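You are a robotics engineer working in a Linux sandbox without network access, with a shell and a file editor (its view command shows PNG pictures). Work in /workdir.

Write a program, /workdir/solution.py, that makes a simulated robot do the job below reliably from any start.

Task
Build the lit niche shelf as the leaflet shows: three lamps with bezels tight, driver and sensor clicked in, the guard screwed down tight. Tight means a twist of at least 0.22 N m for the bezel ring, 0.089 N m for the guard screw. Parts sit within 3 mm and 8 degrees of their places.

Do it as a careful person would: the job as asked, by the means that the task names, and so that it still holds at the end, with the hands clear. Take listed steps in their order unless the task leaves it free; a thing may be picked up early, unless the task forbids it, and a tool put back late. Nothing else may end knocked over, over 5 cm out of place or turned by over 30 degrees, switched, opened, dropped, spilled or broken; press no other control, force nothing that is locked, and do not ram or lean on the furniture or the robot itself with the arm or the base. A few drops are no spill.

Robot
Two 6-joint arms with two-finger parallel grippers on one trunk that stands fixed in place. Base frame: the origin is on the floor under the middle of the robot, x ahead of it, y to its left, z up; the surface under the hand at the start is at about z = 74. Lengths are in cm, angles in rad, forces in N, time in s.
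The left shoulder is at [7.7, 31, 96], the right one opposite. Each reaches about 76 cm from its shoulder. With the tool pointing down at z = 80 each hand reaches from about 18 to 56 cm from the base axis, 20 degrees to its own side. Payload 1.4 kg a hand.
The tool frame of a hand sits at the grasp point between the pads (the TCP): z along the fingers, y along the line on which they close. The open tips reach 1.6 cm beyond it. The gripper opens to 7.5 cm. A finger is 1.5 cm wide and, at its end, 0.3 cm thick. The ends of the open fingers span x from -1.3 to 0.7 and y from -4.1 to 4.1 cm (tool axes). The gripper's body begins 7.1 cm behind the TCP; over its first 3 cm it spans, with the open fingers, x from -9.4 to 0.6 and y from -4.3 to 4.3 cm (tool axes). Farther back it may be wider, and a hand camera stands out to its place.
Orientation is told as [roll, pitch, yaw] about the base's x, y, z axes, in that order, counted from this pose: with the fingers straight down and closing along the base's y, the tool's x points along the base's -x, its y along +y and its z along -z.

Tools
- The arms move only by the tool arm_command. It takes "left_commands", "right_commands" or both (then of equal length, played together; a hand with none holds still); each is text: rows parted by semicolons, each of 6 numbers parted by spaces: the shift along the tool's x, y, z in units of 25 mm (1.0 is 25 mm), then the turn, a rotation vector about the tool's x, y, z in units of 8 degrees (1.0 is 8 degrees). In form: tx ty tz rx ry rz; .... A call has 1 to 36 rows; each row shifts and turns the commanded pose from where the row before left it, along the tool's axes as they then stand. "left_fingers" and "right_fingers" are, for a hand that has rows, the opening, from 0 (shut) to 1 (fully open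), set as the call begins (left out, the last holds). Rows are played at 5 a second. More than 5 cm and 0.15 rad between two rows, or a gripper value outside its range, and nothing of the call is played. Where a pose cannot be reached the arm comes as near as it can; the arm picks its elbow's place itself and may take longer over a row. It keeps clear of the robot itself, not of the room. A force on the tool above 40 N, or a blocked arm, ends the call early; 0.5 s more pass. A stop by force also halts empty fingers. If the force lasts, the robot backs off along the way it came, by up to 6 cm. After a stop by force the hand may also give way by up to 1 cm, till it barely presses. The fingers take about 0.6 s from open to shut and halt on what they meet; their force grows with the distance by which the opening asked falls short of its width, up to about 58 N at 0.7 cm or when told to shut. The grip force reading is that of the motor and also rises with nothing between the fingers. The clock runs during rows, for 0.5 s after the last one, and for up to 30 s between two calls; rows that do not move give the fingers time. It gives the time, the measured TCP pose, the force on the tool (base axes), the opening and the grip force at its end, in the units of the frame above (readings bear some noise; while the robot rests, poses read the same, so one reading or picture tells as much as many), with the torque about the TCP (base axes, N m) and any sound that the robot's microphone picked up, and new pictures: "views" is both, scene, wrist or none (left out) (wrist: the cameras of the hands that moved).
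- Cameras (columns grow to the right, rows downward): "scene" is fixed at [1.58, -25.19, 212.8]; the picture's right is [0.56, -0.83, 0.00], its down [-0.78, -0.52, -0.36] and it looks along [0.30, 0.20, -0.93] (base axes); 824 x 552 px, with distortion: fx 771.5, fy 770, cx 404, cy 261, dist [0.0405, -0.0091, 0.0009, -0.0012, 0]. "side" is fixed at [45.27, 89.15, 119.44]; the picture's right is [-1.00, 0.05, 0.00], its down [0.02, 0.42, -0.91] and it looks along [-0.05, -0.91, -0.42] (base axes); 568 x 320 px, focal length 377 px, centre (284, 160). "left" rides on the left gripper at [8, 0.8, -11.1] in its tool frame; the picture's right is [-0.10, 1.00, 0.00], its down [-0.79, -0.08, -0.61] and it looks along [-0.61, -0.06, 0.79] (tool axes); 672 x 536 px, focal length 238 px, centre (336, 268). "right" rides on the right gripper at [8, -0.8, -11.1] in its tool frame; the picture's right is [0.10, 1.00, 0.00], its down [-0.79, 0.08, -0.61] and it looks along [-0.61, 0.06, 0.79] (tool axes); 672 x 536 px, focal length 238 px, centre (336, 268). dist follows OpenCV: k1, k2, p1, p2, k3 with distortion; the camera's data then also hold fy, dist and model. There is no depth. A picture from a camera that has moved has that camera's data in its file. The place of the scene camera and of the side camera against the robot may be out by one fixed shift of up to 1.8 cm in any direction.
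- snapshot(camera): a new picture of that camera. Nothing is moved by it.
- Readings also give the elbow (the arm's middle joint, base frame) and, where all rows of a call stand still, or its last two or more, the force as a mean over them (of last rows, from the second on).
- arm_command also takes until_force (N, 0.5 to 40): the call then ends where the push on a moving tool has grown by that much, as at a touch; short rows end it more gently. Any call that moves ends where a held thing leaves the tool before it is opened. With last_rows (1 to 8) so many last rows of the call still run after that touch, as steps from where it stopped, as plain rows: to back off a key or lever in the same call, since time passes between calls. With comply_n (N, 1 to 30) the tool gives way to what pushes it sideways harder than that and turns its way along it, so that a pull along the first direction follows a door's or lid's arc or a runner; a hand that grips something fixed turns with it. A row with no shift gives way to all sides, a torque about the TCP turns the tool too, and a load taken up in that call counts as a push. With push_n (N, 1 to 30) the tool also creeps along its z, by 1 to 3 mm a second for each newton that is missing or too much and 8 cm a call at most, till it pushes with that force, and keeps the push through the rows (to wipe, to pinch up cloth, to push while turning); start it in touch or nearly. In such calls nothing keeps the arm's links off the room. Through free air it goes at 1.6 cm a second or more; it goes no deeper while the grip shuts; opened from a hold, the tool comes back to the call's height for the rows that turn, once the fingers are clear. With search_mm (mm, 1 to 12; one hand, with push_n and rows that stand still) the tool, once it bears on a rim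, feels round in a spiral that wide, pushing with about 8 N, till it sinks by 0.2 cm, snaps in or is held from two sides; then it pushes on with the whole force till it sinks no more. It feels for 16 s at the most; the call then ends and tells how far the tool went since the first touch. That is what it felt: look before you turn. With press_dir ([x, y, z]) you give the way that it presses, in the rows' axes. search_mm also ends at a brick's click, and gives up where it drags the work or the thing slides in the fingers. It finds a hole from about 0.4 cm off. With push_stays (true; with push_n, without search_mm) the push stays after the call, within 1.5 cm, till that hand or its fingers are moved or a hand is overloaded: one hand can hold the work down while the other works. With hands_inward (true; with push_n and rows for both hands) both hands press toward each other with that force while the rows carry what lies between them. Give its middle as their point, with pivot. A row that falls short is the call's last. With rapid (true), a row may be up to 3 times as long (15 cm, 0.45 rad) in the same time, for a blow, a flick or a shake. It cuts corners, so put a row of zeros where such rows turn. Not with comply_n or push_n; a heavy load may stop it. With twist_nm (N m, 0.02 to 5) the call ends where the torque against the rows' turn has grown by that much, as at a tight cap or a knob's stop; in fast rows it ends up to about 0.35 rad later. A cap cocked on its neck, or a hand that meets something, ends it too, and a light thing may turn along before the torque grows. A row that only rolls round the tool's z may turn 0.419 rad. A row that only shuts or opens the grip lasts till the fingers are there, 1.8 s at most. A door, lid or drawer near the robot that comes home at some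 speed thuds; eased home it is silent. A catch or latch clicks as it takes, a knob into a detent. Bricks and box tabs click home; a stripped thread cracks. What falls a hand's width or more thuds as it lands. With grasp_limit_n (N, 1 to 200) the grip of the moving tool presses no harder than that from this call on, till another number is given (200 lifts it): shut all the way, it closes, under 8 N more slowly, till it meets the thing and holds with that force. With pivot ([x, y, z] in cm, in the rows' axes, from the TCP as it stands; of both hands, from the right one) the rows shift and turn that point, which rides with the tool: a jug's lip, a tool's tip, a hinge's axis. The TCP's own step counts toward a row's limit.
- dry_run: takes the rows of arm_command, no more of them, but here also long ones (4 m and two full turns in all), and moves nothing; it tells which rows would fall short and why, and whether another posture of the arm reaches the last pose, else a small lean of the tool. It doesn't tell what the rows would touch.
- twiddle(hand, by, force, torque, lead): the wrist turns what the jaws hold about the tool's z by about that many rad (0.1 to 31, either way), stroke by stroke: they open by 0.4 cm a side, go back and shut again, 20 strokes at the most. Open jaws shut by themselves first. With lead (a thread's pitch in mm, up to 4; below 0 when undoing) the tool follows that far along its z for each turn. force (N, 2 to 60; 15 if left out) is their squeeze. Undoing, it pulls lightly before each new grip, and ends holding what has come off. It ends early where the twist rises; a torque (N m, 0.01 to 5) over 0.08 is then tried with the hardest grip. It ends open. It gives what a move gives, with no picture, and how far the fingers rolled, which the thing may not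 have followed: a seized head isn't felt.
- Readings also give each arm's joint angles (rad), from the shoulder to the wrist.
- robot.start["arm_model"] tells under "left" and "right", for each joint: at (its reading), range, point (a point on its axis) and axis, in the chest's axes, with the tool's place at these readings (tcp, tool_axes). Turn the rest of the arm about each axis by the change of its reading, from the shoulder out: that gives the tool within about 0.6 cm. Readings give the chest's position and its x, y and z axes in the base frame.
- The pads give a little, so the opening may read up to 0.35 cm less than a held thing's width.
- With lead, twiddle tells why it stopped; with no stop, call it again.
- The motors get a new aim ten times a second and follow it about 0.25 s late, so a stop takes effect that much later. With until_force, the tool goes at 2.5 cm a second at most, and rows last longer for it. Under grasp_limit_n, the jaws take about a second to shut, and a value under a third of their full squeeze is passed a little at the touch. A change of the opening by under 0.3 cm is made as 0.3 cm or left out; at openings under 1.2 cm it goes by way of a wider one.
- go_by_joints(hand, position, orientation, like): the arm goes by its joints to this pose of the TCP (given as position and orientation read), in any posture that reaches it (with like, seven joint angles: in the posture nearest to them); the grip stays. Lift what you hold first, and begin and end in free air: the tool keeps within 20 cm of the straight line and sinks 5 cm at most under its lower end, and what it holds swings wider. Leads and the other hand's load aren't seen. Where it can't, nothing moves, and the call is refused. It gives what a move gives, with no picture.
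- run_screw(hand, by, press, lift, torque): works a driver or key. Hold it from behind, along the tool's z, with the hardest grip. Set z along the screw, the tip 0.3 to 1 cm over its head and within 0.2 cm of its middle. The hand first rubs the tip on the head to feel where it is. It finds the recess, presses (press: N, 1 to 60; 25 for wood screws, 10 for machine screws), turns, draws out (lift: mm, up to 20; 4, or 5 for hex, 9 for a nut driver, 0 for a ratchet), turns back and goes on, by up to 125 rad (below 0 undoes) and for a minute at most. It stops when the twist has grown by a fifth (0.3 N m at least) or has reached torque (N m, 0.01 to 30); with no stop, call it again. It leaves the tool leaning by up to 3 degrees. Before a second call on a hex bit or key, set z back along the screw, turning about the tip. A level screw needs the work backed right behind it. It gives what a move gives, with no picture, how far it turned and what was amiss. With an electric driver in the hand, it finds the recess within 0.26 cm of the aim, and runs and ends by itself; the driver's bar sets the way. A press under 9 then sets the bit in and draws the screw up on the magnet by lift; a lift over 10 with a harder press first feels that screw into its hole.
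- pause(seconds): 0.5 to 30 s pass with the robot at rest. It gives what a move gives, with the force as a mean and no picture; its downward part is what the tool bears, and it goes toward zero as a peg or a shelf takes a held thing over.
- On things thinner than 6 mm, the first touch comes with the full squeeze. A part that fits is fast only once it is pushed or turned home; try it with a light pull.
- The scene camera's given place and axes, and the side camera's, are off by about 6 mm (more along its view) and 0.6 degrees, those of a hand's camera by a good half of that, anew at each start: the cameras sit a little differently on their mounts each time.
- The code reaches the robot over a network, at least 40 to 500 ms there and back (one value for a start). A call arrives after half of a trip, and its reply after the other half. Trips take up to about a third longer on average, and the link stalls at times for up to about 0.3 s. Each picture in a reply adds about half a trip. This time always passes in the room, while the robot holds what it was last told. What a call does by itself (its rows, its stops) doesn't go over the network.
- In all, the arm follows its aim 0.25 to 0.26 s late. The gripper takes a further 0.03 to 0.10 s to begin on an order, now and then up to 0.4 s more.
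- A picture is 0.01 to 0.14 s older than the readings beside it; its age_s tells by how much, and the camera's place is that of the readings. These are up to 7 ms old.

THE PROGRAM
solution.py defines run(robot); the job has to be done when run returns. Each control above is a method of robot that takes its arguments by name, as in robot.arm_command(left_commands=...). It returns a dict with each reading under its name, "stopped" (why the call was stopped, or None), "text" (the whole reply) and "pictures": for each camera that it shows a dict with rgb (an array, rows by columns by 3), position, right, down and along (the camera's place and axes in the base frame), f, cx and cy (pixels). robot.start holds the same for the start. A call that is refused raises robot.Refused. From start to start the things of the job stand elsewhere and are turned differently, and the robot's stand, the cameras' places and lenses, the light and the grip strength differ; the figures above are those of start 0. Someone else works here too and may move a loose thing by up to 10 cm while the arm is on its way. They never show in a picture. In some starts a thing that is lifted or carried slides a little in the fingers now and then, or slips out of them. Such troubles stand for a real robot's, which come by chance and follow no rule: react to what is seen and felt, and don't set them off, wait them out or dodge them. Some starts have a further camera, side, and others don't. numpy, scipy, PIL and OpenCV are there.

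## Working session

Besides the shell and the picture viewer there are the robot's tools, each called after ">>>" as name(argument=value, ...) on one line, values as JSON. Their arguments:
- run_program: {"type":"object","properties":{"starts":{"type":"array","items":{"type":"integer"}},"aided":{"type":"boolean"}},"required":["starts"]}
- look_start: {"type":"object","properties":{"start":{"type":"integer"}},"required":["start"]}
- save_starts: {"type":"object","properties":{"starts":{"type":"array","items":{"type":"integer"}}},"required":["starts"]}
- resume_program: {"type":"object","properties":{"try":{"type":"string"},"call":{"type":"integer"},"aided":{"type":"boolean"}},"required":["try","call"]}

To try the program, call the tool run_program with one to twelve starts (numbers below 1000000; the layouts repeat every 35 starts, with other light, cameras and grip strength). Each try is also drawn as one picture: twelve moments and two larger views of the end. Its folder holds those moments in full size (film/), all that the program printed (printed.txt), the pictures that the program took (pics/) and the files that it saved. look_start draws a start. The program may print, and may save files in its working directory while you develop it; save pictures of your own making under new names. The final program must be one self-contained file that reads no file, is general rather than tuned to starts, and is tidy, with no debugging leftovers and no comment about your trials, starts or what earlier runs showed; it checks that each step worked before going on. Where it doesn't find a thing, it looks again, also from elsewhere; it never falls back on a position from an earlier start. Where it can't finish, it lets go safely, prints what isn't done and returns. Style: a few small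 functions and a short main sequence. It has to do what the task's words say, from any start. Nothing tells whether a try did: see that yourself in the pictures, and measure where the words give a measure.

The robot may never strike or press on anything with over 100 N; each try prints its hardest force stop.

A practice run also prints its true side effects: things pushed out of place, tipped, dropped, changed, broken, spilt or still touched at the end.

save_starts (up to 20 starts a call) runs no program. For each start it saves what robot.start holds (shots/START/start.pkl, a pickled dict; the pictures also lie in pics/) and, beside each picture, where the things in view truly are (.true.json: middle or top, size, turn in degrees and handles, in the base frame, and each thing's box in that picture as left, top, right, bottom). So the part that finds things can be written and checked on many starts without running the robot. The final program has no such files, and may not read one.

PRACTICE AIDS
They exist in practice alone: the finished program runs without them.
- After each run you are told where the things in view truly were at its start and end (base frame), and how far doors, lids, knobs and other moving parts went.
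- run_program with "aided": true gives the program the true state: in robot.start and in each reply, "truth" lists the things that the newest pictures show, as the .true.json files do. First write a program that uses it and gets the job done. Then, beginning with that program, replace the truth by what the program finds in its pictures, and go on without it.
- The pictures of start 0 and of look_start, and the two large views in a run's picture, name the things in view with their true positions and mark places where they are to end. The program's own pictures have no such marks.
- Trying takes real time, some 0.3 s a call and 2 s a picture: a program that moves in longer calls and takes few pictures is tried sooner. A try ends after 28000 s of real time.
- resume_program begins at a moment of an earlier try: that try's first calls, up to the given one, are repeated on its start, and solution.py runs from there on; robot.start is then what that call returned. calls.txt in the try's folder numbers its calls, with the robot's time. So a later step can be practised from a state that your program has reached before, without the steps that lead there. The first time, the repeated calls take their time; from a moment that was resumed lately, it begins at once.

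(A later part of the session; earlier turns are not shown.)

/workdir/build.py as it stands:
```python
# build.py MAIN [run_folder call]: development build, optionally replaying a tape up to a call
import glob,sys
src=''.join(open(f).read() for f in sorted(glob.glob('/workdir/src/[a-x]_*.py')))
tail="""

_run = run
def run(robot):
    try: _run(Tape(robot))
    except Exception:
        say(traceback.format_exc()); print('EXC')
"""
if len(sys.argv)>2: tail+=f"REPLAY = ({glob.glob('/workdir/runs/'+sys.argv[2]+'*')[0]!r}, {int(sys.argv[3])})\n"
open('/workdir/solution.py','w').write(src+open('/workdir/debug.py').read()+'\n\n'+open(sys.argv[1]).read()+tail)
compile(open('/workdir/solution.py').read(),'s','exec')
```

```bash
cd /workdir && ls src runs | head -80 && wc -l src/*.py && cat b.sh && cat o.sh s.sh
```

```text
runs:
004_start1
005_start0
006_start1
006_start14
006_start16
007_start16
008_start16
009_start16
010_start16
011_start16
012_start16
013_start16
014_start16
015_start16
016_start16
017_start16
018_start16
019_start16
020_start16
021_start16
022_start16
023_start16
024_start16
025_start16
026_start16
027_start16
028_start16
030_start11
030_start13
030_start15
030_start2
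030_start20
030_start22
030_start24
030_start3
030_start31
030_start5
030_start7
030_start8
031_start20
032_start20
033_start0
033_start16
033_start20
033_start5
034_start0
034_start20
034_start5
035_start0
035_start16
035_start5
036_start0
036_start1
036_start16
036_start3
036_start4
036_start6
036_start8
036_start9
037_start0
037_start1
037_start3
038_start4
039_start1
039_start13
039_start16
039_start2
039_start20
039_start28
039_start3
039_start4
039_start5
039_start7
039_start8
039_start9
040_start1
040_start13
040_start16
040_start2
   192 src/a_geom.py
   182 src/b_vision.py
   232 src/c_models.py
   255 src/d_arm.py
   150 src/e_scene.py
   209 src/f_rig.py
   258 src/g_parts.py
   153 src/h_plan.py
   594 src/i_skills.py
   229 src/j_main.py
  2454 total
#!/bin/bash
cd /workdir && python3 build.py "$1" $2 $3
#!/bin/bash
# o.sh run_start from to [exclude regex]: print out.txt of runs/<run>_start<n>, e.g. o.sh 036_1 48 200
d=/workdir/runs/${1%_*}_start${1#*_}; awk -v n=${2:-0} -v m=${3:-99999} '(($1+0>=n)&&($1+0<=m))||(m==99999 && !($1~/^[0-9]+$/))' $d/out.txt | grep -v "${4:-learn\|shelf 1.2\|stops so far}" | sed 's/  */ /g; s/\[ /[/g; s/ \]/]/g' | cut -c1-${5:-170}
#!/bin/bash
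# s.sh runprefix [exclude regex] [width]: summary of stages and troubles
for d in $(ls -d /workdir/runs/$1* | sort -t t -k3 -n); do echo -n "-${d##*start}- "; grep -h '##\|TROUBLE\|Error\|  !' $d/out.txt | grep -v "${2:-heard: snap\|torque grew\|stops so far}" | sed 's/  */ /g; s/the commanded pose is now the measured one//; s/stopped in row [0-9]* ([a-z]* hand)://; s/hand out of reach, approached as far as the arm can/REACH/' | cut -c1-${3:-130} | awk '/ OK /{printf "%s:%s ", $3, $5; n=1; next} {if(n)print ""; n=0; print} END{if(n)print ""}' | sed 's/## //g'; done
```

```bash
cd /workdir && cat src/d_arm.py
```

```text
# ---------------------------------------------------------------- one arm

OPEN = 7.5
HARDEST = 200
CLEAR = 81.3
STIFFNESS = np.array([80.0, 80.0, 80.0, 10.0, 10.0, 10.0])
BACKLASH = np.array([1.7, 0, 0, 0, 0, 0.5]) / 1000
RUN_IN = np.outer([4, 4, 3.2, 2.4, 1.8, 1.3, 0.9, 0.6, 0.3, 0], [-6, -10, -12, 10, -8, -6]) / 1000
MOST_BIAS = np.repeat([0.7, 0.02], 3)
# An arm's errors: the zeros of its six joints, then a shift and a tilt of the whole arm.
USUAL_ERRORS = np.array([0, 0.005, 0, 0, 0, 0, 0, 0, 0.3, 0, -0.012])
ERROR_SPREAD = np.array([0.012, 0.009, 0.009, 0.05, 0.035, 0.05, 3, 3, 3, 0.006, 0.006])


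class Arm:
    """An arm with soft joints. `q` are its joints as read, `aim` as commanded, `pose` is where the tool truly is."""

    def __init__(self, robot, side):
        self.robot, self.side, self.sign = robot, side, SIDES[side]
        self.shoulder = np.array([6.0, 30 * self.sign])
        self.mount = CAMERA[side]
        self.set_errors(USUAL_ERRORS)
        self.q, self.play, self.bias = None, np.zeros(6), np.zeros(6)
        self.load = None        # what it holds, as a part whose pose is in the tool's frame
        self.origin = None      # the pose of the tool at which that was taken
        self.weight = 0.0
        self.parked = self.clicked = False
        self.read(robot.start)
        self.aim = self.q

    def set_errors(self, errors):
        middle = move(42, 20 * self.sign, 82)
        self.offset, self.frame = errors[:6], middle @ pose_of(np.r_[errors[6:], 0]) @ inv(middle)

    def first_doubt(self):
        """The covariance of its errors, which leave the tool within a centimetre or so in front of the robot."""
        sure = np.diag(1 / ERROR_SPREAD ** 2)
        for x, y in ((30, 10), (48, 10), (48, 35), (30, 45)):
            J = 100 * jacobian(inverse(hand_at([x, y * self.sign, 82], 0), self.sign), self.sign)[:3]
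            J = np.c_[J, np.eye(3), np.cross([X, Y], [x - 42, (y - 20) * self.sign, 0]).T]
            sure += J.T @ J / 0.7 ** 2
        return np.linalg.inv(sure)

    def read(self, reply):
        tool = move(*reply[self.side + "_position"])
        tool[:3, :3] = Rotation.from_euler("xyz", reply[self.side + "_orientation"]).as_matrix()
        q = inverse(tool @ DOWN, self.sign)
        if self.q is not None:
            self.play = np.clip(self.play + self.q - q, -BACKLASH, BACKLASH)
        self.q, self.reply = q, reply
        self.width, self.squeeze = reply[self.side + "_width"], reply[self.side + "_grasp_force"]

    def slack(self, q):
        """What the true joint angles have over the readings: zero errors and sag."""
        s, e, w, r = np.moveaxis(q[..., 1:5], -1, 0)
        reach = UPPER_ARM * np.sin(s) - FOREARM[0] * np.sin(-s - e) - FOREARM[2] * np.cos(s + e)
        return self.offset + np.stack([0 * s, 0.00026 * (reach - 33), 0 * s, 0.011 * np.sin(s + e + w),
                                       0.0107 * np.cos(r), 0 * s], -1)

    @property
    def joints(self):
        return self.q + self.slack(self.q) + self.play

    @property
    def pose(self):
        return self.frame @ forward(self.joints, self.sign)

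    @property
    def holds(self):
        return self.load is not None and self.width > 0.7 * self.load.kind.width - 0.35

    def margins(self, poses):
        """The angle that each joint has left at these poses, then the hand's room from the body (dm)."""
        q = inverse(inv(self.frame) @ poses, self.sign)
        both = np.array([q - self.slack(q), inverse(poses, self.sign)])
        room = (body_clearance(forward(both[0], self.sign)) - 0.7) / 10
        return np.concatenate([np.minimum(both - LOW, HIGH - both).min(0), room[..., None]], -1)

    def within_reach(self, T, margin=0.13):
        """The pose, shifted as far as is needed to leave elbow and wrist this angle and to clear the body."""
        back = np.r_[self.shoulder - T[:2, 3], 0] / norm(self.shoulder - T[:2, 3])
        while self.margins(T)[2:4].min() < margin and norm(self.shoulder - T[:2, 3]) > 20:
            T = move(*0.2 * back) @ T
        while self.margins(T)[6] < margin and T[0, 3] < 36:
            T = move(0.2, 0, 0.1) @ T
        return T

    def aim_at(self, T, push=0.0):
        """The joint command that brings the tool to a pose, where it then pushes down with this many N."""
        T = self.within_reach(move(*self.bias[:3]) @ swung(T, self.bias[3:]), 0.02)
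        true = inverse(inv(self.frame) @ T, self.sign)
        bend = jacobian(true, self.sign)[2] * (self.weight - push) / STIFFNESS
        return np.clip(true - self.slack(true) + bend, LOW + 0.005, HIGH - 0.005)

    def send(self, aims, width=None, rest=0, **options):
        """Command these joint angles one after the other."""
        rows = []
        for aim in aims:
            n = int(abs(aim - self.aim).max() / 0.25) + 1
            while True:
                poses = [forward(q, self.sign) for q in np.linspace(self.aim, aim, n + 1)]
                steps = np.array([step_of(inv(a) @ b) for a, b in zip(poses, poses[1:])])
                excess = max(norm(steps[:, :3]).max() / 4, norm(steps[:, 3:]).max() / 0.14)
                if excess <= 1:
                    break
                n = int(n * excess) + 1
            rows += list(steps)
            self.aim = aim
        self.run_rows(rows + [np.zeros(6)] * rest, width, **options)

    def call(self, control, **arguments):
        try:
            self.read(control(**arguments))
        except self.robot.Refused as refusal:
            self.aim = self.q
            raise Stopped(f"a move of the {self.side} arm was refused") from refusal

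    def run_rows(self, rows, width=None, **options):
        self.parked = False
        if width is not None:
            options[self.side + "_fingers"] = float(np.clip(width / OPEN, 0, 1))
        rows = [" ".join(f"{v:.6f}" for v in row / np.repeat([2.5, np.radians(8)], 3)) for row in rows]
        for first in range(0, len(rows), 36):
            self.call(self.robot.arm_command, **{self.side + "_commands": ";".join(rows[first:first + 36])}, **options)
            trace("send", self)
            self.clicked |= "snap" in self.reply["text"] or "click" in self.reply["text"]
            if self.reply["stopped"] or "out of reach" in self.reply["text"]:
                self.aim = self.q
                raise Stopped(f"the {self.side} arm was stopped: {self.reply['stopped'] or 'out of reach'}")

    def straight(self, goal, step=2.0, **options):
        here = self.pose
        whole = step_of(inv(here) @ goal)
        n = int(max(norm(whole[:3]) / step, norm(whole[3:]) / 0.1)) + 1
        self.send([self.aim_at(between(here, goal, t)) for t in np.arange(1, n + 1) / n], **options)

    def aloft(self, T):
        """The pose, raised till the hand and its load clear all that stands on the table."""
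        points = hand_points(self.width)
        if self.load:
            points = np.r_[points, carry(self.load.pose, self.load.kind.outline())]
        return self.within_reach(raised(T, max(0, CLEAR - carry(T, points)[:, 2].min())))

    def travel(self, goal, **options):
        """Go up, across and down."""
        if self.margins(self.within_reach(goal, 0.02)).min() < -0.06:
            raise Unreachable(f"the {self.side} arm can't reach where it should go")
        here = self.pose
        whole = step_of(inv(here) @ goal)
        if norm(whole[3:]) < 0.1 and norm((goal - here)[:2, 3]) < 2.5 and goal[2, 3] > here[2, 3] - 1:
            return self.straight(goal, **options)
        ends = [inverse(self.aloft(T), self.sign) for T in (here, goal)]
        path = [self.aloft(forward(q, self.sign)) for q in np.linspace(*ends, int(abs(ends[1] - ends[0]).max() / 0.11) + 2)]
        path = [path[0]] * int(path[0][2, 3] > here[2, 3] + 1) + path + [path[-1]] * int(path[-1][2, 3] > goal[2, 3] + 1)
        self.bias = self.bias / 2
        self.send([self.aim_at(T) for T in path + [goal]], **options)

    def lower(self, goal, last=0.0):
        """Come down on a pose, the last cm in a straight line; gives the tool's miss.

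        All joints run in the same way each time, so that their friction always holds them back alike.
        """
        top, here = raised(goal, last), self.pose
        path = [self.aim_at(raised(here, top[2, 3] + 1 - here[2, 3]))] * int(here[2, 3] < top[2, 3] - 0.3)
        path += list(np.clip(self.aim_at(top) + RUN_IN, LOW + 0.005, HIGH - 0.005))
        path += [self.aim_at(raised(goal, z)) for z in np.linspace(last, 0, int(np.ceil(last / 0.3)) + 1)[1:]]
        self.send(path, rest=1)
        pose = self.pose
        return np.r_[(pose - goal)[:3, 3], goal[:3, :3] @ step_of(inv(goal) @ pose)[3:]]

    def rehearse(self, goal, within=0.07, tries=3):
        """Come down in free air, to learn by how much the tool misses."""
        for k in range(tries):
            miss = self.lower(goal)
            trace("rehearse", miss * [10, 10, 10, 57, 57, 57])
            good = norm(miss[:3] * [1, 1, 0.4]) < within
            self.bias = np.clip(self.bias - miss * np.repeat([0.85, 0.6], 3) / (1 + 0.7 * k + good), -MOST_BIAS, MOST_BIAS)
            if good:
                break

    def feel(self, T, over):
        """By how much the hand is held up when it comes down on a pose."""
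        self.travel(raised(T, over + 1))
        self.rehearse(raised(T, over + 0.4), within=0.12, tries=2)
        return self.lower(raised(T, -0.5), over + 0.9)[2] - 0.5

    def press(self, force, at=None, rest=1, **options):
        self.send([self.aim_at(self.pose if at is None else at, force)], rest=rest, **options)

    def open(self, width):
        self.send([], width=width, rest=2)

    def shut(self, force):
        """Close the fingers gently, then squeeze with this many N. The hardest grip is to be had only in one go."""
        if force == HARDEST:
            return self.send([], width=0, rest=5, grasp_limit_n=force)
        self.send([], width=0, rest=4, grasp_limit_n=min(force, 12))
        for more in (0, 3, -3):
            if self.squeeze > 0.8 * force or self.width < 0.3:
                break
            self.send([], width=0, rest=2, grasp_limit_n=force + more)

    def jump(self, goal, bias=0.0):
        """Go to a pose by the joints, which also makes the commanded pose known again after a stop or after many rows."""
        self.bias = np.zeros(6) + bias
        aim = self.aim_at(goal)
        told = forward(aim, self.sign)
        angles = Rotation.from_matrix((told @ DOWN)[:3, :3]).as_euler("xyz")
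        self.call(self.robot.go_by_joints, hand=self.side, position=told[:3, 3].tolist(), orientation=angles.tolist(),
                  like=list(self.reply[self.side + "_joint angles"]))
        self.aim = self.q if self.reply["stopped"] else aim

    def park(self):
        """Go out of the scene camera's way."""
        if not self.parked:
            goal = hand_at([22, 50 * self.sign, 92], 0.8 * self.sign)
            if self.pose[2, 3] < 90:
                self.travel(raised(goal, -1))
            self.jump(goal)
            self.parked = True

    def viewpoint(self, point, swing=0.0, height=6.0):
        """A pose from which the hand's camera sees this point well."""
        way = point[:2] - self.shoulder
        tilt = np.clip((norm(way) - 40) / 36, 0, 0.65)
        return self.within_reach(hand_at(point + height * Z, np.arctan2(way[1], way[0]) + swing, tilt), 0.2)

    def look(self):
        self.send([], rest=1, views="wrist")
        view = View(self.reply["pictures"][self.side], self.pose @ self.mount)
        for sign in (-1, 1):
            for part in (np.r_[FINGER_INSIDE[:6], FINGER_OUTSIDE[:5]],
                         np.r_[FINGER_INSIDE[4:], FINGER_OUTSIDE[4:], FINGER_ROOT]):
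                view.hide(carry(self.pose, on_finger(part, self.width, sign)))
        view.hide(carry(self.pose, [[x, y, -6.2] for x in (0.3, -40) for y in (-7, 7)] + [[6, y, -14] for y in (-7, 7)]))
        return view

    def outline(self):
        """Sets of points whose hulls cover the arm."""
        frames, cube = links(self.joints, self.sign), shifted(move(), *[(-4.5, 4.5)] * 3)[:, :3, 3]
        limbs = [np.r_[frames[a][:3, 3] + cube, frames[b][:3, 3] + cube] for a, b in ((0, 2), (2, 3), (3, 5))]
        return limbs + [carry(self.pose, [[x, y, z] for x, z in ((1, 2), (-10, -6), (11, -10), (0, -18)) for y in (-5.5, 5.5)])]

    def calibrate_camera(self, picture):
        """Find how the camera sits on the hand, from the outline of the fingers."""
        view, edges = View(picture, CAMERA[self.side]), finger_edges(self.width)
        poses = shifted(move(), span(0.9, 0.1), span(0.9, 0.1), span(0.6, 0.3))
        start = poses[np.argmax(edge_scores(view, edges[::2], poses))]
        fit = Fit(view, lambda eye: edges, move(), [0.3] * 3 + [0.005] * 3, (5, 3, 2, 2, 2), start)
        trace("camera", self.side, fit.share, step_of(fit.pose))
        if fit.share > 0.75:
            self.mount = inv(fit.pose) @ CAMERA[self.side]
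        return fit.share > 0.75
```

```bash
cd /workdir && cat src/i_skills.py | head -330
```

```text
# ---------------------------------------------------------------- finding, taking and putting down

def side_by_side(arm, T, width, apart=7.0):
    """Pictures from left and right of a pose of the tool. As the hand doesn't turn, they tell heights well."""
    for side in (-apart / 2, apart / 2):
        arm.travel(arm.within_reach(move(*side * T[:3, 1] * [1, 1, 0]) @ T, 0.2), width=width)
        yield arm.look()


def examine_screw(rig, arm, guess, place):
    """A screw near this guess as two pictures show it, with its score."""
    sights, point = [], guess.middle
    for view in side_by_side(arm, place, OPEN, 4 if rig.surface(point) == SHELF_TOP else 7):
        sights.append((view.eye, spot_screw(rig, view, np.r_[point[:2], rig.surface(point)], 1.4 if sights else 3.0)))
        score, T = max(sights[-1][1], key=lambda match: match[0])
        trace("picture", "examine", arm, view, Part(SCREW, T))
        point = Part(SCREW, T).middle
        if score < 0.3:
            return score, Part(SCREW, T)
    scores = np.mean([[score for score, _ in matches] for _, matches in sights], 0)
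    part = Part(SCREW, None)
    for eye, matches in sights:
        part.pose = matches[np.argmax(scores)][1]
        settle(rig, part, eye)
    return scores.max(), part


def examine_part(rig, arm, guess, place):
    """A part near this guess as one picture shows it, with its score."""
    arm.travel(place, width=OPEN)
    kind, view, foot = guess.kind, arm.look(), np.r_[guess.middle[:2], rig.surface(guess.middle)]
    fit = search_part(view, kind, kind.resting(move(), foot) if kind is SENSOR or guess.upset else guess.pose)
    score, part = fit.share, Part(kind, fit.pose)
    if kind is MODULE and score < 0.71:
        score, part.pose = max((score, part.pose), spot_upset_module(view, foot), key=lambda each: each[0])
    if kind is SENSOR:
        match, T = spot_sensor(view, foot)
        if match > (0.72 if score < 0.66 else 0.9):
            score, part.pose = match, T
        settle(rig, part, view.eye)
    trace("picture", "examine", arm, view, part)
    return score, part


def vantage(rig, kind, point, swing=0.0):
    """An arm and a pose from which its camera sees a point well; for a screw on the shelf, from straight above."""
    if kind is SCREW and rig.surface(point) == SHELF_TOP:
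        places, ground = np.array([hand_at([*point[:2], SHELF_TOP + 6.2], yaw, -0.57) for yaw in span(PI, PI / 12)]), Ground(rig)
        cost = np.array([costs(arm, ground, places, OPEN) for arm in rig.arms])
        if np.isfinite(cost.min()):
            return rig.use(rig.arms[np.argmin(cost.min(1))]), places[np.argmin(cost.min(0))]
    arm = rig.use(rig.nearest(point))
    return arm, arm.viewpoint(point, swing)


def examine(rig, guess):
    """Have a close look at a place where a part may be; gives by how much its score is enough, and the part."""
    kind = guess.kind
    arm, place = vantage(rig, kind, guess.middle, (0, 0.5, -0.5)[rig.troubles % 3])
    score, part = (examine_screw if kind is SCREW else examine_part)(rig, arm, guess, place)
    trace("examine", kind.name, arm.side, guess.middle, round(score, 2), part.middle - guess.middle, "tilt", np.degrees(tilt_of(part.pose)).round())
    done = any(other.kind is kind and norm(other.middle - part.middle) < 1.5 for other in rig.on_shelf())
    others = [other for other in rig.likely() + rig.on_shelf() if other.kind not in (SCREW, SHELF)]
    on_other = kind is SCREW and any(other.distance(part.middle) < 0.2 for other in others)
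    return score - (0.4 if kind is SCREW else 0.71) - (done or on_other), part


def find(rig, kind):
    """A loose part of a kind, seen from close by. The first guesses have the more credit, those missed before the less."""
    def shunned(part):
        in_the_way = kind is not SCREW and any(other.distance(part.middle) == 0 for other in on_shelf)
        return -1 if in_the_way else rig.missed(part)

    def blank(guess):
        return guess in rig.loose and any(other.kind is kind and same(guess, other, False) for other in rig.blanks)

    seen, on_shelf = [], [part for part in rig.strays[:4] if rig.surface(part.middle) == SHELF_TOP]
    for closely in (False, True)[:2 - rig.late]:
        rig.survey(closely)
        guesses = [part for part in rig.strays[:4] + rig.loose if part.kind is kind]
        for rank, guess in enumerate(sorted(guesses, key=lambda part: (shunned(part) // 3, blank(part)))):
            score, part = examine(rig, guess)
            rig.blanks += [guess] * int(score < -0.12 and guess in rig.loose)
            seen.append((score - 0.1 * (rank > 3 or closely) - 0.05 * (max(shunned(part), 0) // 2), part))
            if seen[-1][0] > 0:
                break
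        score, part = max(seen, key=lambda each: each[0], default=(-1, None))
        if score > -0.1:
            rig.strays = [other for other in rig.strays if other.distance(part.middle) > 5]
            return part
    raise Trouble(f"no loose {kind.name} is in sight")


def follow(rig, arm, part, view, reach):
    """Correct the pose of a part by this picture."""
    trace("picture", "high" if reach > 1 else "hover", arm, view, part)
    part.pose = rig.sight_shelf(arm, view) if part.kind is SHELF else track(rig, view, part, reach)
    if part.kind.lying:
        settle(rig, part, view.eye)


def approach(rig, arm, part, grasp):
    """Bring the open fingers just over a part, looking at it on the way."""
    kind, part.sightings = part.kind, []
    high = raised(part.pose @ grasp, part.depth + 4 + 7 * kind.lying * max(-(part.pose @ grasp)[2, 0], 0) / 1.4)
    if kind.lying:
        for view in side_by_side(arm, high, opening(kind)):
            follow(rig, arm, part, view, 1.4)
        arm.travel(raised(part.pose @ grasp, 3))
    else:
        arm.travel(arm.within_reach(high), width=opening(kind))
        follow(rig, arm, part, arm.look(), 1.4)
    arm.rehearse(raised(part.pose @ grasp, part.depth + 0.7), within=0.1, tries=2)
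    if kind is not SHELF and not kind.lying:
        follow(rig, arm, part, arm.look(), 0.6)


def touch_down(arm, part, grasp):
    """Lower the open fingers on what a screw lies on. That height tells where on the line of sight the screw is."""
    sight = part.pose[:3, 3] - np.mean([eye for eye, _ in part.sightings], 0)
    for _ in range(5):
        arm.lower(raised(part.pose @ grasp, -0.65), 1.5)
        rise = carry(arm.pose, hand_points(arm.width))[:, 2].min() - carry(part.pose, SCREW.outline())[:, 2].min()
        shift = sight * rise / sight[2]
        part.pose = move(*shift) @ part.pose
        trace("touch", 10 * shift, 10 * (arm.pose - part.pose @ grasp)[:3, 3])
        miss = (arm.pose - part.pose @ grasp)[:2, 3]
        if norm(miss) < 0.22 and rise > -0.35:
            return
        arm.bias[:2] -= 0.7 * np.clip(miss + shift[:2], -0.4, 0.4)
        if abs(part.middle[2] - TABLE - 2) > 3:
            break
    raise Trouble("the fingers met something beside the guard screw")


def reach_down(arm, part, grasp):
    """Lower the open fingers round a part that stands free."""
    goal = part.pose @ grasp
    miss = arm.lower(goal, part.depth + 0.7)
    trace("lowered", miss * [10, 10, 10, 57, 57, 57])
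    if miss[2] > 0.2:
        arm.send([arm.aim_at(raised(goal, -min(miss[2], 0.5)))], rest=1)
    if (arm.pose - goal)[2, 3] > 0.5:
        raise Trouble(f"the fingers met something beside the {part.kind.name}")


def pick(rig, arm, part, grasp):
    """Take a part; gives whether it sits in the fingers as planned."""
    kind, grazing = part.kind, part.kind is SCREW and part.pose[2, 2] < 0.9
    rig.misses.append(part.pose @ grasp)
    rig.strays = [part] * (kind is not SHELF) + rig.strays
    approach(rig, rig.use(arm), part, grasp)
    (touch_down if grazing else reach_down)(arm, part, grasp)
    held = move(*carry(inv(arm.pose), (part.pose @ grasp)[:3, 3]) * [1, 0, 1]) @ inv(grasp)
    arm.shut(45 if kind in (SCREW, SHELF) else 30)
    trace("shut", arm.width, arm.squeeze)
    firm = abs(arm.width - kind.width) < 0.2 + 0.02 * kind.width
    if not firm and not (kind is SCREW and arm.width > 0.25):
        raise Trouble(f"the fingers did not get the {kind.name}")
    arm.load, arm.weight, arm.origin = Part(kind, held), kind.weight, arm.pose
    rig.strays = [other for other in rig.strays if other is not part]
    rig.misses.pop()
    on_head = kind is SCREW and not grazing and part.pose[2, 3] < rig.surface(part.middle) + 1.15
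    return firm and not on_head


def check_hold(arm):
    if not arm.holds:
        raise Trouble(f"the {arm.load.kind.name} slipped out of the fingers")


def let_go(rig, arm):
    """Open the fingers and go up; gives the part where it should now be."""
    part = Part(arm.load.kind, arm.pose @ arm.load.pose)
    arm.load, arm.weight = None, 0.0
    rig.strays.insert(0, part)
    arm.press(0)
    arm.open(opening(part.kind))
    arm.straight(arm.within_reach(raised(arm.pose, part.depth + 2.5)), step=1.0)
    return part


def put(rig, arm, T=None):
    """Put the load down in this pose, or else at a free place nearby, if need be tilted as it is held or where it lay."""
    kind = arm.load.kind
    if T is None:
        ground, held = Ground(rig), arm.pose @ arm.load.pose
        points = ground.free_places(kind, held[:3, 3])
        proper = [T for point in points for T in rests(kind, point)]
        anyhow = [kind.resting(turn(a * Z) @ move(*-held[:3, 3]) @ held, point) for point in points for a in span(PI, PI / 6)]
        cost = costs(arm, ground, np.reshape(proper + anyhow, (-1, 4, 4)) @ inv(arm.load.pose), opening(kind))
        cost += pin_costs(kind, lowest(kind, proper + anyhow))
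        cost[len(proper):] += 10
        T = (proper + anyhow + [raised(arm.origin @ arm.load.pose, 0.3)])[np.argmin(np.r_[cost, 25])]
    arm.straight(arm.within_reach(raised(arm.pose, 2)), step=1.0)
    arm.travel(raised(T @ inv(arm.load.pose), 3))
    check_hold(arm)
    arm.lower(raised(T @ inv(arm.load.pose), -0.4), 1.0)
    let_go(rig, arm)


def shove(rig, ground, height, ways):
    """Push something of this height with the shut fingertips; gives how far they went.

    Each of the `ways` to choose from has a cost, the point on the ground where the fingers meet the thing, and a shift.
    """
    turns = np.array([hand_at(0 * Z, yaw, tilt) @ turn(roll * Z) for yaw in np.arange(24) * PI / 12
                      for tilt in (0, 0.3, 0.6, 0.8, 0.95, 1.07) for roll in np.arange(-3, 4) * PI / 6])
    tips, options = carry_all(turns, fingertips()), []
    bottom = tips[..., 2].min(1)
    for cost, point, shift in ways:
        way, starts = shift / norm(shift), turns.copy()
        weights = np.exp(tips @ way / 0.1) * (tips[..., 2] < bottom[:, None] + 0.8 * max(height, 0.2))
        leading = (tips * weights[..., None]).sum(1) / weights.sum(1)[:, None]
        starts[:, :3, 3] = point - 0.8 * way - np.c_[leading[:, :2], bottom]
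        for arm in rig.arms:
            total = cost + sum(costs(arm, ground, T, 0, 0.6) for T in (starts, move(*shift + 0.5 * Z) @ starts)) / 3
            options.append((total.min(), arm, starts[np.argmin(total)], shift + 0.8 * way))
    total, arm, start, shift = min(options, key=lambda option: option[0], default=(np.inf,) * 4)
    if np.isinf(total):
        raise Unreachable("no hand reaches far enough")
    trace("shove", arm.side, start[:3, 3], shift, total.round(1), "tilt", np.degrees(PI - tilt_of(start)).round(), "lean", np.degrees(np.arcsin(start[2, 1])).round())
    rig.use(arm).travel(arm.within_reach(raised(start, height + 2), 0.05), width=0, grasp_limit_n=12)
    arm.rehearse(raised(start, height + 0.5), within=0.2, tries=1)
    arm.lower(raised(start, -0.6), height + 1.1)
    trace("shove down", 10 * (arm.pose - raised(start, -0.6))[:3, 3])
    way, short, beyond = shift / norm(shift), 0, 0
    for _ in range(4):      # the soft arm falls short by more, the heavier the thing is
        beyond = min(beyond + short, 4.5)
        arm.straight(move(*shift + beyond * way) @ raised(start, -0.6 - 0.12 * beyond), step=0.5, rest=1)
        short = norm(shift) - (arm.pose - start)[:3, 3] @ way
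        trace("shove end", round(beyond, 1), 10 * (arm.pose - move(*shift) @ start)[:3, 3], arm.reply[arm.side + "_contact_force"])
        if short < 0.8:
            break
    arm.straight(arm.within_reach(raised(arm.pose, 3), 0.05))
    return shift - (short + 0.8) * way


def rake(rig, part, topple=False):
    """Push a part that the hands can't take well toward a better place, or push it high up so that it falls over."""
    kind, ground, ways = part.kind, Ground(rig, part), []
    outline = carry(part.pose, kind.outline())
    foot = np.r_[part.middle[:2], rig.surface(part.middle)]

    def badness(shift):
        remote = abs(norm(abs((foot + shift)[:2]) - [6, 30]) - 38)
        return max(remote, 12) + 2 * max(0, kind.radius + 2.5 - sample(ground.room, cells(foot + shift)))

    for way in arc(0 * Z, 1, Z, 24)[:, :3]:
        behind = foot + way * ((outline - foot) @ way).min()
        for length in [2.5] if topple else [2, 4, 6]:
            swept = outline + np.arange(0.5, length + 0.6, 0.5)[:, None, None] * way
            uphill = (ground.under(swept).max(1) > max(foot[2] + 0.4, ground.under(outline).max())).any()
            gain = badness(0 * way) - badness(length * way)
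            if (gain > 0.7 or topple) and not uphill and carry(inv(rig.edge), swept)[..., 0].min() > 2:
                ways.append((length - 3 * gain, behind + 1.5 * topple * Z, length * way))
    rig.misses.append(part.pose)
    top = outline[:, 2].max() - foot[2] - topple
    try:
        shift = shove(rig, ground, top, ways)
    except Unreachable:  # with no finger behind it, it may yet come along with a finger on its top
        shift = shove(rig, ground, 0.2, [(cost, foot + top * Z + 0.8 * shift / norm(shift), shift) for cost, _, shift in ways])
    rig.strays[:0] = [Part(kind, move(*share * shift) @ part.pose) for share in (0.8, 0.2)]


def open_corner(rig, part):
    """If a screw lies in the corner between the table and a tray, push that tray aside; gives whether it did."""
    if part.kind is not SCREW or any(part.distance(point) < 3.5 for point in rig.corners):
        return False
    for n, tray in enumerate(rig.trays):
        at = carry(inv(tray), part.middle)
        if at[2] < 0.1 and gap(tray, TRAY, part.middle) < 1.5:
            axis = np.argmax(abs(at[:2]) - TRAY)
            out, along = np.sign(at[axis]) * np.eye(3)[axis], np.eye(3)[1 - axis]
            ways = [(abs(x) / 5, carry(tray, (TRAY[axis] + 0.4) * out + x * along - 0.8 * Z), -2.6 * tray[:3, :3] @ out)
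                    for x in span(10, 1) if 3 < abs(x - at[1 - axis]) < 7]
            rig.corners.append(part.middle)
            with suppress(Unreachable):
                rig.trays[n] = move(*0.8 * shove(rig, Ground(rig, part), 0.9, ways)) @ tray
                rig.strays.insert(0, part)
                return True
    return False


def sweep_tab(rig, seat):
    """Brush a screw that has fallen over beside its hole off the guard's tab, toward the lamps."""
    point = carry(rig.shelf, POCKET + [0.94, 0, 0] * (seat[:3, 3] - POCKET) + [0, 1.2, 0.9])
    shift = shove(rig, Ground(rig), 0.5, [(0, point, -4.4 * rig.shelf[:3, 1])])
    rig.strays.insert(0, Part(SCREW, move(*point + shift)))


# ---------------------------------------------------------------- fitting

def sight(rig, arm, seat):
    """Look at the load and the shelf; gives the pose of the tool at which the load would be in its seat."""
    view = arm.look()
    check_hold(arm)
    trace("picture", "sight", arm, view, Part(arm.load.kind, arm.pose @ arm.load.pose))
    arm.load.pose = track_load(view, arm.pose, arm.load)
    return rig.sight_shelf(arm, view) @ seat @ inv(arm.load.pose)


def off_seat(arm, goal):
    """How far the load is over its seat, its shift beside it, and how far it leans."""
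    here, there = arm.pose @ arm.load.pose, goal @ arm.load.pose
    trace("off seat", (here - there)[:3, 3] * 10, step_of(inv(there) @ here)[3:] * 57)
    return (here - there)[2, 3], (here - there)[:3, 3] * [1, 1, 0], norm(step_of(inv(there) @ here)[3:5])


def wiggle(arm, goal, radius, twist):
    """Slide the load round in a spiral while it bears on the rim."""
    part, t = goal @ arm.load.pose, np.arange(1, 25) / 24
    path = [move(*radius * min(k + 0.3, 1) * np.array([np.cos(6 * PI * k), np.sin(6 * PI * k), 0]))
            @ part @ turn(twist * np.sin(10 * PI * k) * Z) @ inv(arm.load.pose) for k in t]
    arm.send([arm.aim_at(T) for T in path + [goal]], rest=1)


def bring(rig, arm, seat):
    """Carry the load over a seat; gives the seat, turned as is best for the hand and as high as the load stays at first."""
    kind = arm.load.kind
    seats = likes(kind, raised(seat, kind.short))
    seat = seats[np.argmin(fitting_costs(rig, arm, Ground(rig), rig.shelf @ seats @ inv(arm.load.pose), kind))]
    arm.straight(arm.within_reach(raised(arm.pose, 2)), step=1.0)
    arm.travel(raised(rig.shelf @ seat @ inv(arm.load.pose), kind.entry - kind.short + 1.5))
    return seat


NUDGES = 0.13 * np.array([[0, 0], [0, 0], [1, 0], [-1, 0], [0, 1], [0, -1]])
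```

```bash
cd /workdir && cat src/i_skills.py | tail -n +331
```

```text
# Heights over a seat: where a part is brought to, where it counts as held up, and below which it is in.
HEIGHTS = {MODULE: (0.35, 0.5, 0.6), BEZEL: (-0.25, 0.08, 0.11)}


def insert(rig, arm, seat):
    """Bring the load down into its seat. A module falls the last bit, as it may jam under a push."""
    kind, goal = arm.load.kind, sight(rig, arm, seat)
    rim, planned, drift = kind.entry - kind.short, arm.pose, 0 * Z
    down_to, held_up, snug = HEIGHTS.get(kind, (-0.25, 0.2, 0.3))
    for k, nudge in enumerate(NUDGES @ goal[:3, :2].T):
        if norm(step_of(inv(planned) @ goal)[3:5]) > 0.33:
            raise Trouble(f"the {kind.name} has tipped in the fingers")
        arm.rehearse(raised(goal, rim + 0.5))
        goal = sight(rig, arm, seat)
        aim = move(*nudge - drift) @ raised(goal, down_to)
        arm.lower(aim, rim + 0.3 - down_to)
        if off_seat(arm, goal)[0] > held_up:
            wiggle(arm, aim, 0.3, 0.03 * bool(kind.ways))
        goal = sight(rig, arm, seat)
        height, aside, lean = off_seat(arm, goal)
        if (height < snug and lean < 0.07) or (k > 0 and height < min(rim - 0.5, 0.7) and norm(aside) < 0.7 * snug):
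            return
        if height > rim + 0.6 and k > 0:
            rig.strays.insert(0, Part(kind, rig.shelf @ seat))
            raise Trouble(f"something lies in the seat of the {kind.name}")
        drift = np.clip(drift + 0.5 * (aside - nudge), -0.2, 0.2)
    raise Trouble(f"the {kind.name} does not go in")


def straighten_screw(rig, arm, seat, aim, aside):
    """Bring the head of a screw over its tip, which should be in the hole; gives whether it got there."""
    for _ in range(3):
        if norm(aside) > 0.11:
            aim = move(*-1.3 * aside) @ aim
            arm.send([arm.aim_at(aim, 1.5)], rest=2)
            aside = off_seat(arm, sight(rig, arm, seat))[1]
    return norm(aside) < 0.13


def insert_screw(rig, arm, seat):
    """Tap the screw on the guard's tab, then where the hole should be, till it sinks deeper than on the tab."""
    goal, on_tab, drift = sight(rig, arm, seat), [], 0 * Z
    ways = np.array([np.cross(goal[:3, 1], Z), goal[:3, 1] * [1, 1, 0]])
    for nudge in np.array([[0, 0.45], *NUDGES, [0, -0.45], [0, 0], [0.26, 0], [-0.26, 0]]) @ ways:
        arm.rehearse(raised(move(*nudge - drift) @ goal, 0.9), tries=2)
        aim = raised(move(*nudge - drift) @ sight(rig, arm, seat), -0.5)
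        arm.lower(aim, 1.4)
        goal = sight(rig, arm, seat)
        height, aside, _ = off_seat(arm, goal)
        sunk = height < min(np.median(on_tab) - 0.13, 0.5) if on_tab else norm(aside) < 0.1
        if sunk and norm(aside) < 0.3 and straighten_screw(rig, arm, seat, aim, aside):
            return
        if norm(aside) > 0.3 or (on_tab and not sunk):
            on_tab.append(height)
        if norm(nudge) < 0.4:
            drift = np.clip(drift + 0.6 * (aside - nudge), -0.3, 0.3)
    raise Trouble("the guard screw does not go in")


def check_seat(rig, arm, kind, seat, over=0.0):
    """See that a part sits in its seat, or this far over it."""
    view = arm.look()
    want = rig.sight_shelf(arm, view, Part(kind, rig.shelf @ raised(seat, over))) @ raised(seat, over)
    view.pose = arm.pose @ arm.mount
    trace("picture", "check", arm, view, Part(kind, want))
    T = track(rig, view, Part(kind, want), 0.6)
    shift, turned = on_level(view, T[:3, 3], want[2, 3]) - want[:3, 3], step_of(inv(want) @ T)[3:]
    trace("check", kind.name, shift * 10, (T - want)[2, 3] * 10, turned * 57)
    most_turn = {SENSOR: 0.3, DRIVER: 0.06, GUARD: 0.06}.get(kind, 0.12)
    if norm(shift) > (0.2 if kind in (SCREW, MODULE) else 0.3) or norm(turned) > most_turn:
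        raise Trouble(f"the {kind.name} does not sit right")


def click_in(rig, part):
    """Press a part home with the shut fingers."""
    kind, seat, offset = part.kind, part.pose, 3.0 * X * (part.kind is DRIVER)
    point = carry(rig.shelf @ raised(seat, kind.short), offset)
    arm = rig.use(rig.nearest(point))
    way = point[:2] - arm.shoulder
    hand = hand_at(1.55 * Z, np.arctan2(way[1], way[0]))
    arm.travel(raised(move(*point) @ hand, 2.5), width=0, grasp_limit_n=12)
    goal = move(*carry(rig.sight_shelf(arm, arm.look()) @ raised(seat, kind.short), offset)) @ hand
    arm.rehearse(raised(goal, 0.6))
    arm.lower(raised(goal, -0.3), 0.4)
    arm.clicked = False
    for force in (8, 15, 21, 26, 30, 34, 38, 41, 44, 47, 50):
        arm.press(force, goal)
        trace("press", force, (arm.pose - goal)[:3, 3] * 10, arm.reply[arm.side + "_contact_force"], arm.clicked)
        if arm.clicked:
            break
    arm.press(0, goal)
    arm.straight(raised(goal, 3), width=OPEN)
    if not arm.clicked:
        raise Trouble(f"the {kind.name} does not click in")
    check_seat(rig, arm, kind, seat)


def longest_stroke(rig, point, yaws):
    """The arm that can turn the farthest over a point without a break, and the yaws of that turn."""
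    poses = np.array([hand_at(point, yaw) for yaw in yaws])
    for spare in (0.11, 0.05):
        runs = []
        for arm in sorted(rig.arms, key=lambda arm: norm(point[:2] - arm.shoulder)):
            good = np.flatnonzero((arm.margins(poses) - [0, 0, spare, spare - 0.05, 0, 0.1, 0]).min(-1) > 0.04)
            runs += [(arm, yaws[run[:27]]) for run in np.split(good, np.flatnonzero(np.diff(good) > 1) + 1)]
        arm, run = max(runs, key=lambda run: len(run[1]))
        if len(run) > 8:
            return arm, run
    raise Trouble("no hand can turn there")


class Wrench:
    """A hand that turns a ring or a screw clockwise, stroke by stroke. Its fingertips go to `tips` in the shelf's frame."""

    def __init__(self, rig, part, tips, yaws, width):
        self.rig, self.part, self.tool, self.width = rig, part, tips + 1.55 * Z, width
        self.arm, self.yaws = longest_stroke(rig, carry(rig.shelf, self.tool), yaws)
        self.strokes, self.twists, self.shelf = 0, [], rig.shelf
        self.slack = 0.3 if part.kind is SCREW else 0.55    # how high the fingers may stay and still be round it
        rig.use(self.arm).travel(hand_at(carry(rig.shelf, self.tool + 3 * Z), np.median(self.yaws)), width=width)
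        self.centre()
        self.engage()

    def centre(self):
        """Look where the shelf is now, as it may slide."""
        covered = Part(self.part.kind, self.rig.shelf @ raised(self.part.pose, self.part.kind.short))
        view = self.arm.look()
        self.point = carry(self.rig.sight_shelf(self.arm, view, covered), self.tool)
        trace("picture", "centre", self.arm, view, covered)
        trace("centre", self.arm.side, len(self.yaws), self.point * 10, np.degrees(yaw_of(self.rig.shelf)).round(1))
        if self.part.kind is SCREW and abs(yaw_of(inv(self.shelf) @ self.rig.shelf)) > 0.15:
            raise Trouble("the shelf has turned")

    def engage(self):
        """Come down round the part."""
        start = hand_at(self.point, self.yaws[0])
        self.arm.travel(self.arm.aloft(start), width=self.width)
        self.arm.jump(self.arm.aloft(start))
        for _ in range(3):
            self.arm.rehearse(raised(start, 2.1), within=0.1, tries=2)
            if self.arm.lower(start, 2.1)[2] < self.slack:
                return
        raise Trouble(f"the fingers do not come down round the {self.part.kind.name}")

    def aims(self, yaws, push=0.0):
        return np.array([self.arm.aim_at(hand_at(self.point, yaw), push) for yaw in yaws])

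    def leave(self):
        self.arm.straight(raised(self.arm.pose, 4), step=1.0)

    def come_back(self, done):
        """Roll back with open fingers. The wrist's lean, which would stick where the grip left it, runs in from one side."""
        arm = self.arm
        for _ in range(3):
            aims = self.aims(np.r_[self.yaws[done:0:-1], self.yaws[0] - [0.06, 0.02, 0, 0]])
            aims[:, 4] -= np.linspace(0.035, 0, len(aims))
            arm.send(aims)
            miss, done = arm.pose[:2, 3] - self.point[:2], 3
            arm.bias[:2] = np.clip(arm.bias[:2] - 0.5 * miss, -0.4, 0.4)
            trace("    back", miss * 10)
            if norm(miss) < 0.25:
                return
        raise Stopped("the fingers do not come back round the part")

    def hop_back(self, done):
        """The same by way of the air, where there is no room to roll the open fingers."""
        arm, hands = self.arm, [hand_at(self.point, yaw) for yaw in self.yaws[done::-1]]
        arm.send([arm.aim_at(T) for T in [raised(hands[0], z) for z in (1, 2, 3)] + [arm.aloft(T) for T in hands]])
        arm.jump(arm.aloft(hands[-1]), arm.bias)
        miss = arm.lower(hands[-1], 2.1)
        trace("    hop", miss[:3] * 10)
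        if miss[2] > self.slack or norm(miss[:2]) > 0.3:
            raise Stopped("the fingers do not come back round the part")
        arm.bias[:3] = np.clip(arm.bias[:3] - [0.5, 0.5, 0.3] * miss[:3], -0.4, 0.4)

    @property
    def tight(self):
        """Whether a ring's twist, which bends the wrist, has twice been well over that of the free thread."""
        return self.part.kind is BEZEL and len(self.twists) > 1 and min(self.twists[-2:]) > min(np.median(self.twists), 0.15) + 0.28

    def turn(self, push, freely):
        """Turn with shut fingers; after `freely` rad in small steps, till the part is tight."""
        arm, fast = self.arm, self.yaws[self.yaws[0] - self.yaws <= max(freely, 0)]
        for yaws in [fast, *np.arange(fast[-1] - 0.065, self.yaws[-1] - 0.01, -0.065)[:, None]]:
            arm.send(self.aims(yaws, push))
            self.twists.append(STIFFNESS[5] * (arm.q - arm.aim)[5] * arm.sign)
            if self.tight:
                break
        trace("     end", round(self.yaws[0] - yaws[-1], 1), arm.width, arm.squeeze, (arm.pose[:3, 3] - self.point) * 10, "twists", np.round(100 * np.array(self.twists[-14 if len(fast) < len(self.yaws) else -1:])).astype(int))

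    def stroke(self, grip, push, freely=np.inf):
        """Grip, turn, let go and come back."""
        arm, kind = self.arm, self.part.kind
        arm.shut(grip)
        trace("stroke", round(self.part.turned, 1), arm.width, arm.squeeze, (arm.pose[:3, 3] - self.point) * 10)
        if abs(arm.width - kind.width) > 0.25:
            raise Trouble(f"the fingers did not get the {kind.name}")
        with suppress(Stopped):
            self.turn(push, freely)
        yaw, smooth = yaw_of(arm.pose @ DOWN), not arm.reply["stopped"] and norm(arm.pose[:2, 3] - self.point[:2]) < 0.6
        done = int(np.argmin(abs(wrap(self.yaws - yaw))))
        turned = (self.yaws[0] - self.yaws[done]) * (arm.width > kind.width - 0.25)
        self.part.turned, self.strokes = self.part.turned + turned, self.strokes + 1
        if self.strokes > 60:
            raise Trouble(f"the {kind.name} does not turn")
        self.start_again(yaw, done, smooth)

    def start_again(self, yaw, done, smooth):
        with suppress(Stopped):
            self.arm.send(self.aims([yaw, yaw]), width=self.width)
            if self.tight:
                return
            if smooth and self.strokes % 2 == 0:
                self.centre()
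            if smooth:
                return self.hop_back(done) if self.part.kind is SCREW else self.come_back(done)
        self.leave()
        self.centre()
        self.engage()


def tighten_bezel(rig, part):
    """Turn the ring on till it is tight. Its thread has a little over two and a half turns at the least."""
    wrench = Wrench(rig, part, carry(part.pose, -1.2 * Z), np.arange(3.4, -3.4, -0.13), 7.4)
    while not wrench.tight:
        if part.turned > 27:
            raise Trouble("the bezel ring does not get tight")
        felt = wrench.twists and wrench.twists[-1] > 0.4
        wrench.stroke(26, 8, 0 if felt else 15.5 - part.turned)
    wrench.leave()
    check_seat(rig, wrench.arm, BEZEL, part.pose)


def standing_out(wrench):
    """How far a screw's head stands over its seat, as the shut fingers feel it against the guard's top."""
    arm, rig, head = wrench.arm, wrench.rig, wrench.part.pose[:3, 3]
    top = np.r_[POCKET[:2] + 0.65 * (head - POCKET)[:2], GUARD.seats[0][2, 3]]
    yaw = np.median(wrench.yaws)
    wrench.leave()
    arm.travel(hand_at(carry(rig.shelf, head + 4 * Z), yaw), width=0, grasp_limit_n=12)
    shelf = rig.sight_shelf(arm, arm.look())
    high, level = (arm.feel(hand_at(carry(shelf, point + 1.55 * Z), yaw), over) for point, over in ((head, 1.0), (top, 0.3)))
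    trace("standing", 10 * high, 10 * level)
    arm.straight(raised(arm.pose, 2))
    wrench.engage()
    return high - level


def tighten_screw(rig, part):
    """Turn the screw down with the fingertips, and on in the hardest grip till it is tight and they slip on its head."""
    out = np.sign(part.pose[0, 3] - POCKET[0])
    facing = wrap(yaw_of(rig.shelf) + PI * (out < 0))
    wrench = Wrench(rig, part, carry(part.pose, [0.1 * out, 0, -0.5]), facing - span(1.7, 0.13), 1.35)
    goal = 31
    for _ in range(4):
        while part.turned < goal:
            wrench.stroke(45, 2)
        standing = standing_out(wrench)
        goal = part.turned + 36 * max(standing, 0)
        if abs(standing) < 0.17:
            while part.turned < goal + 7:
                wrench.stroke(HARDEST, 3)
            return wrench.leave()
    raise Trouble("the guard screw does not go down")
```

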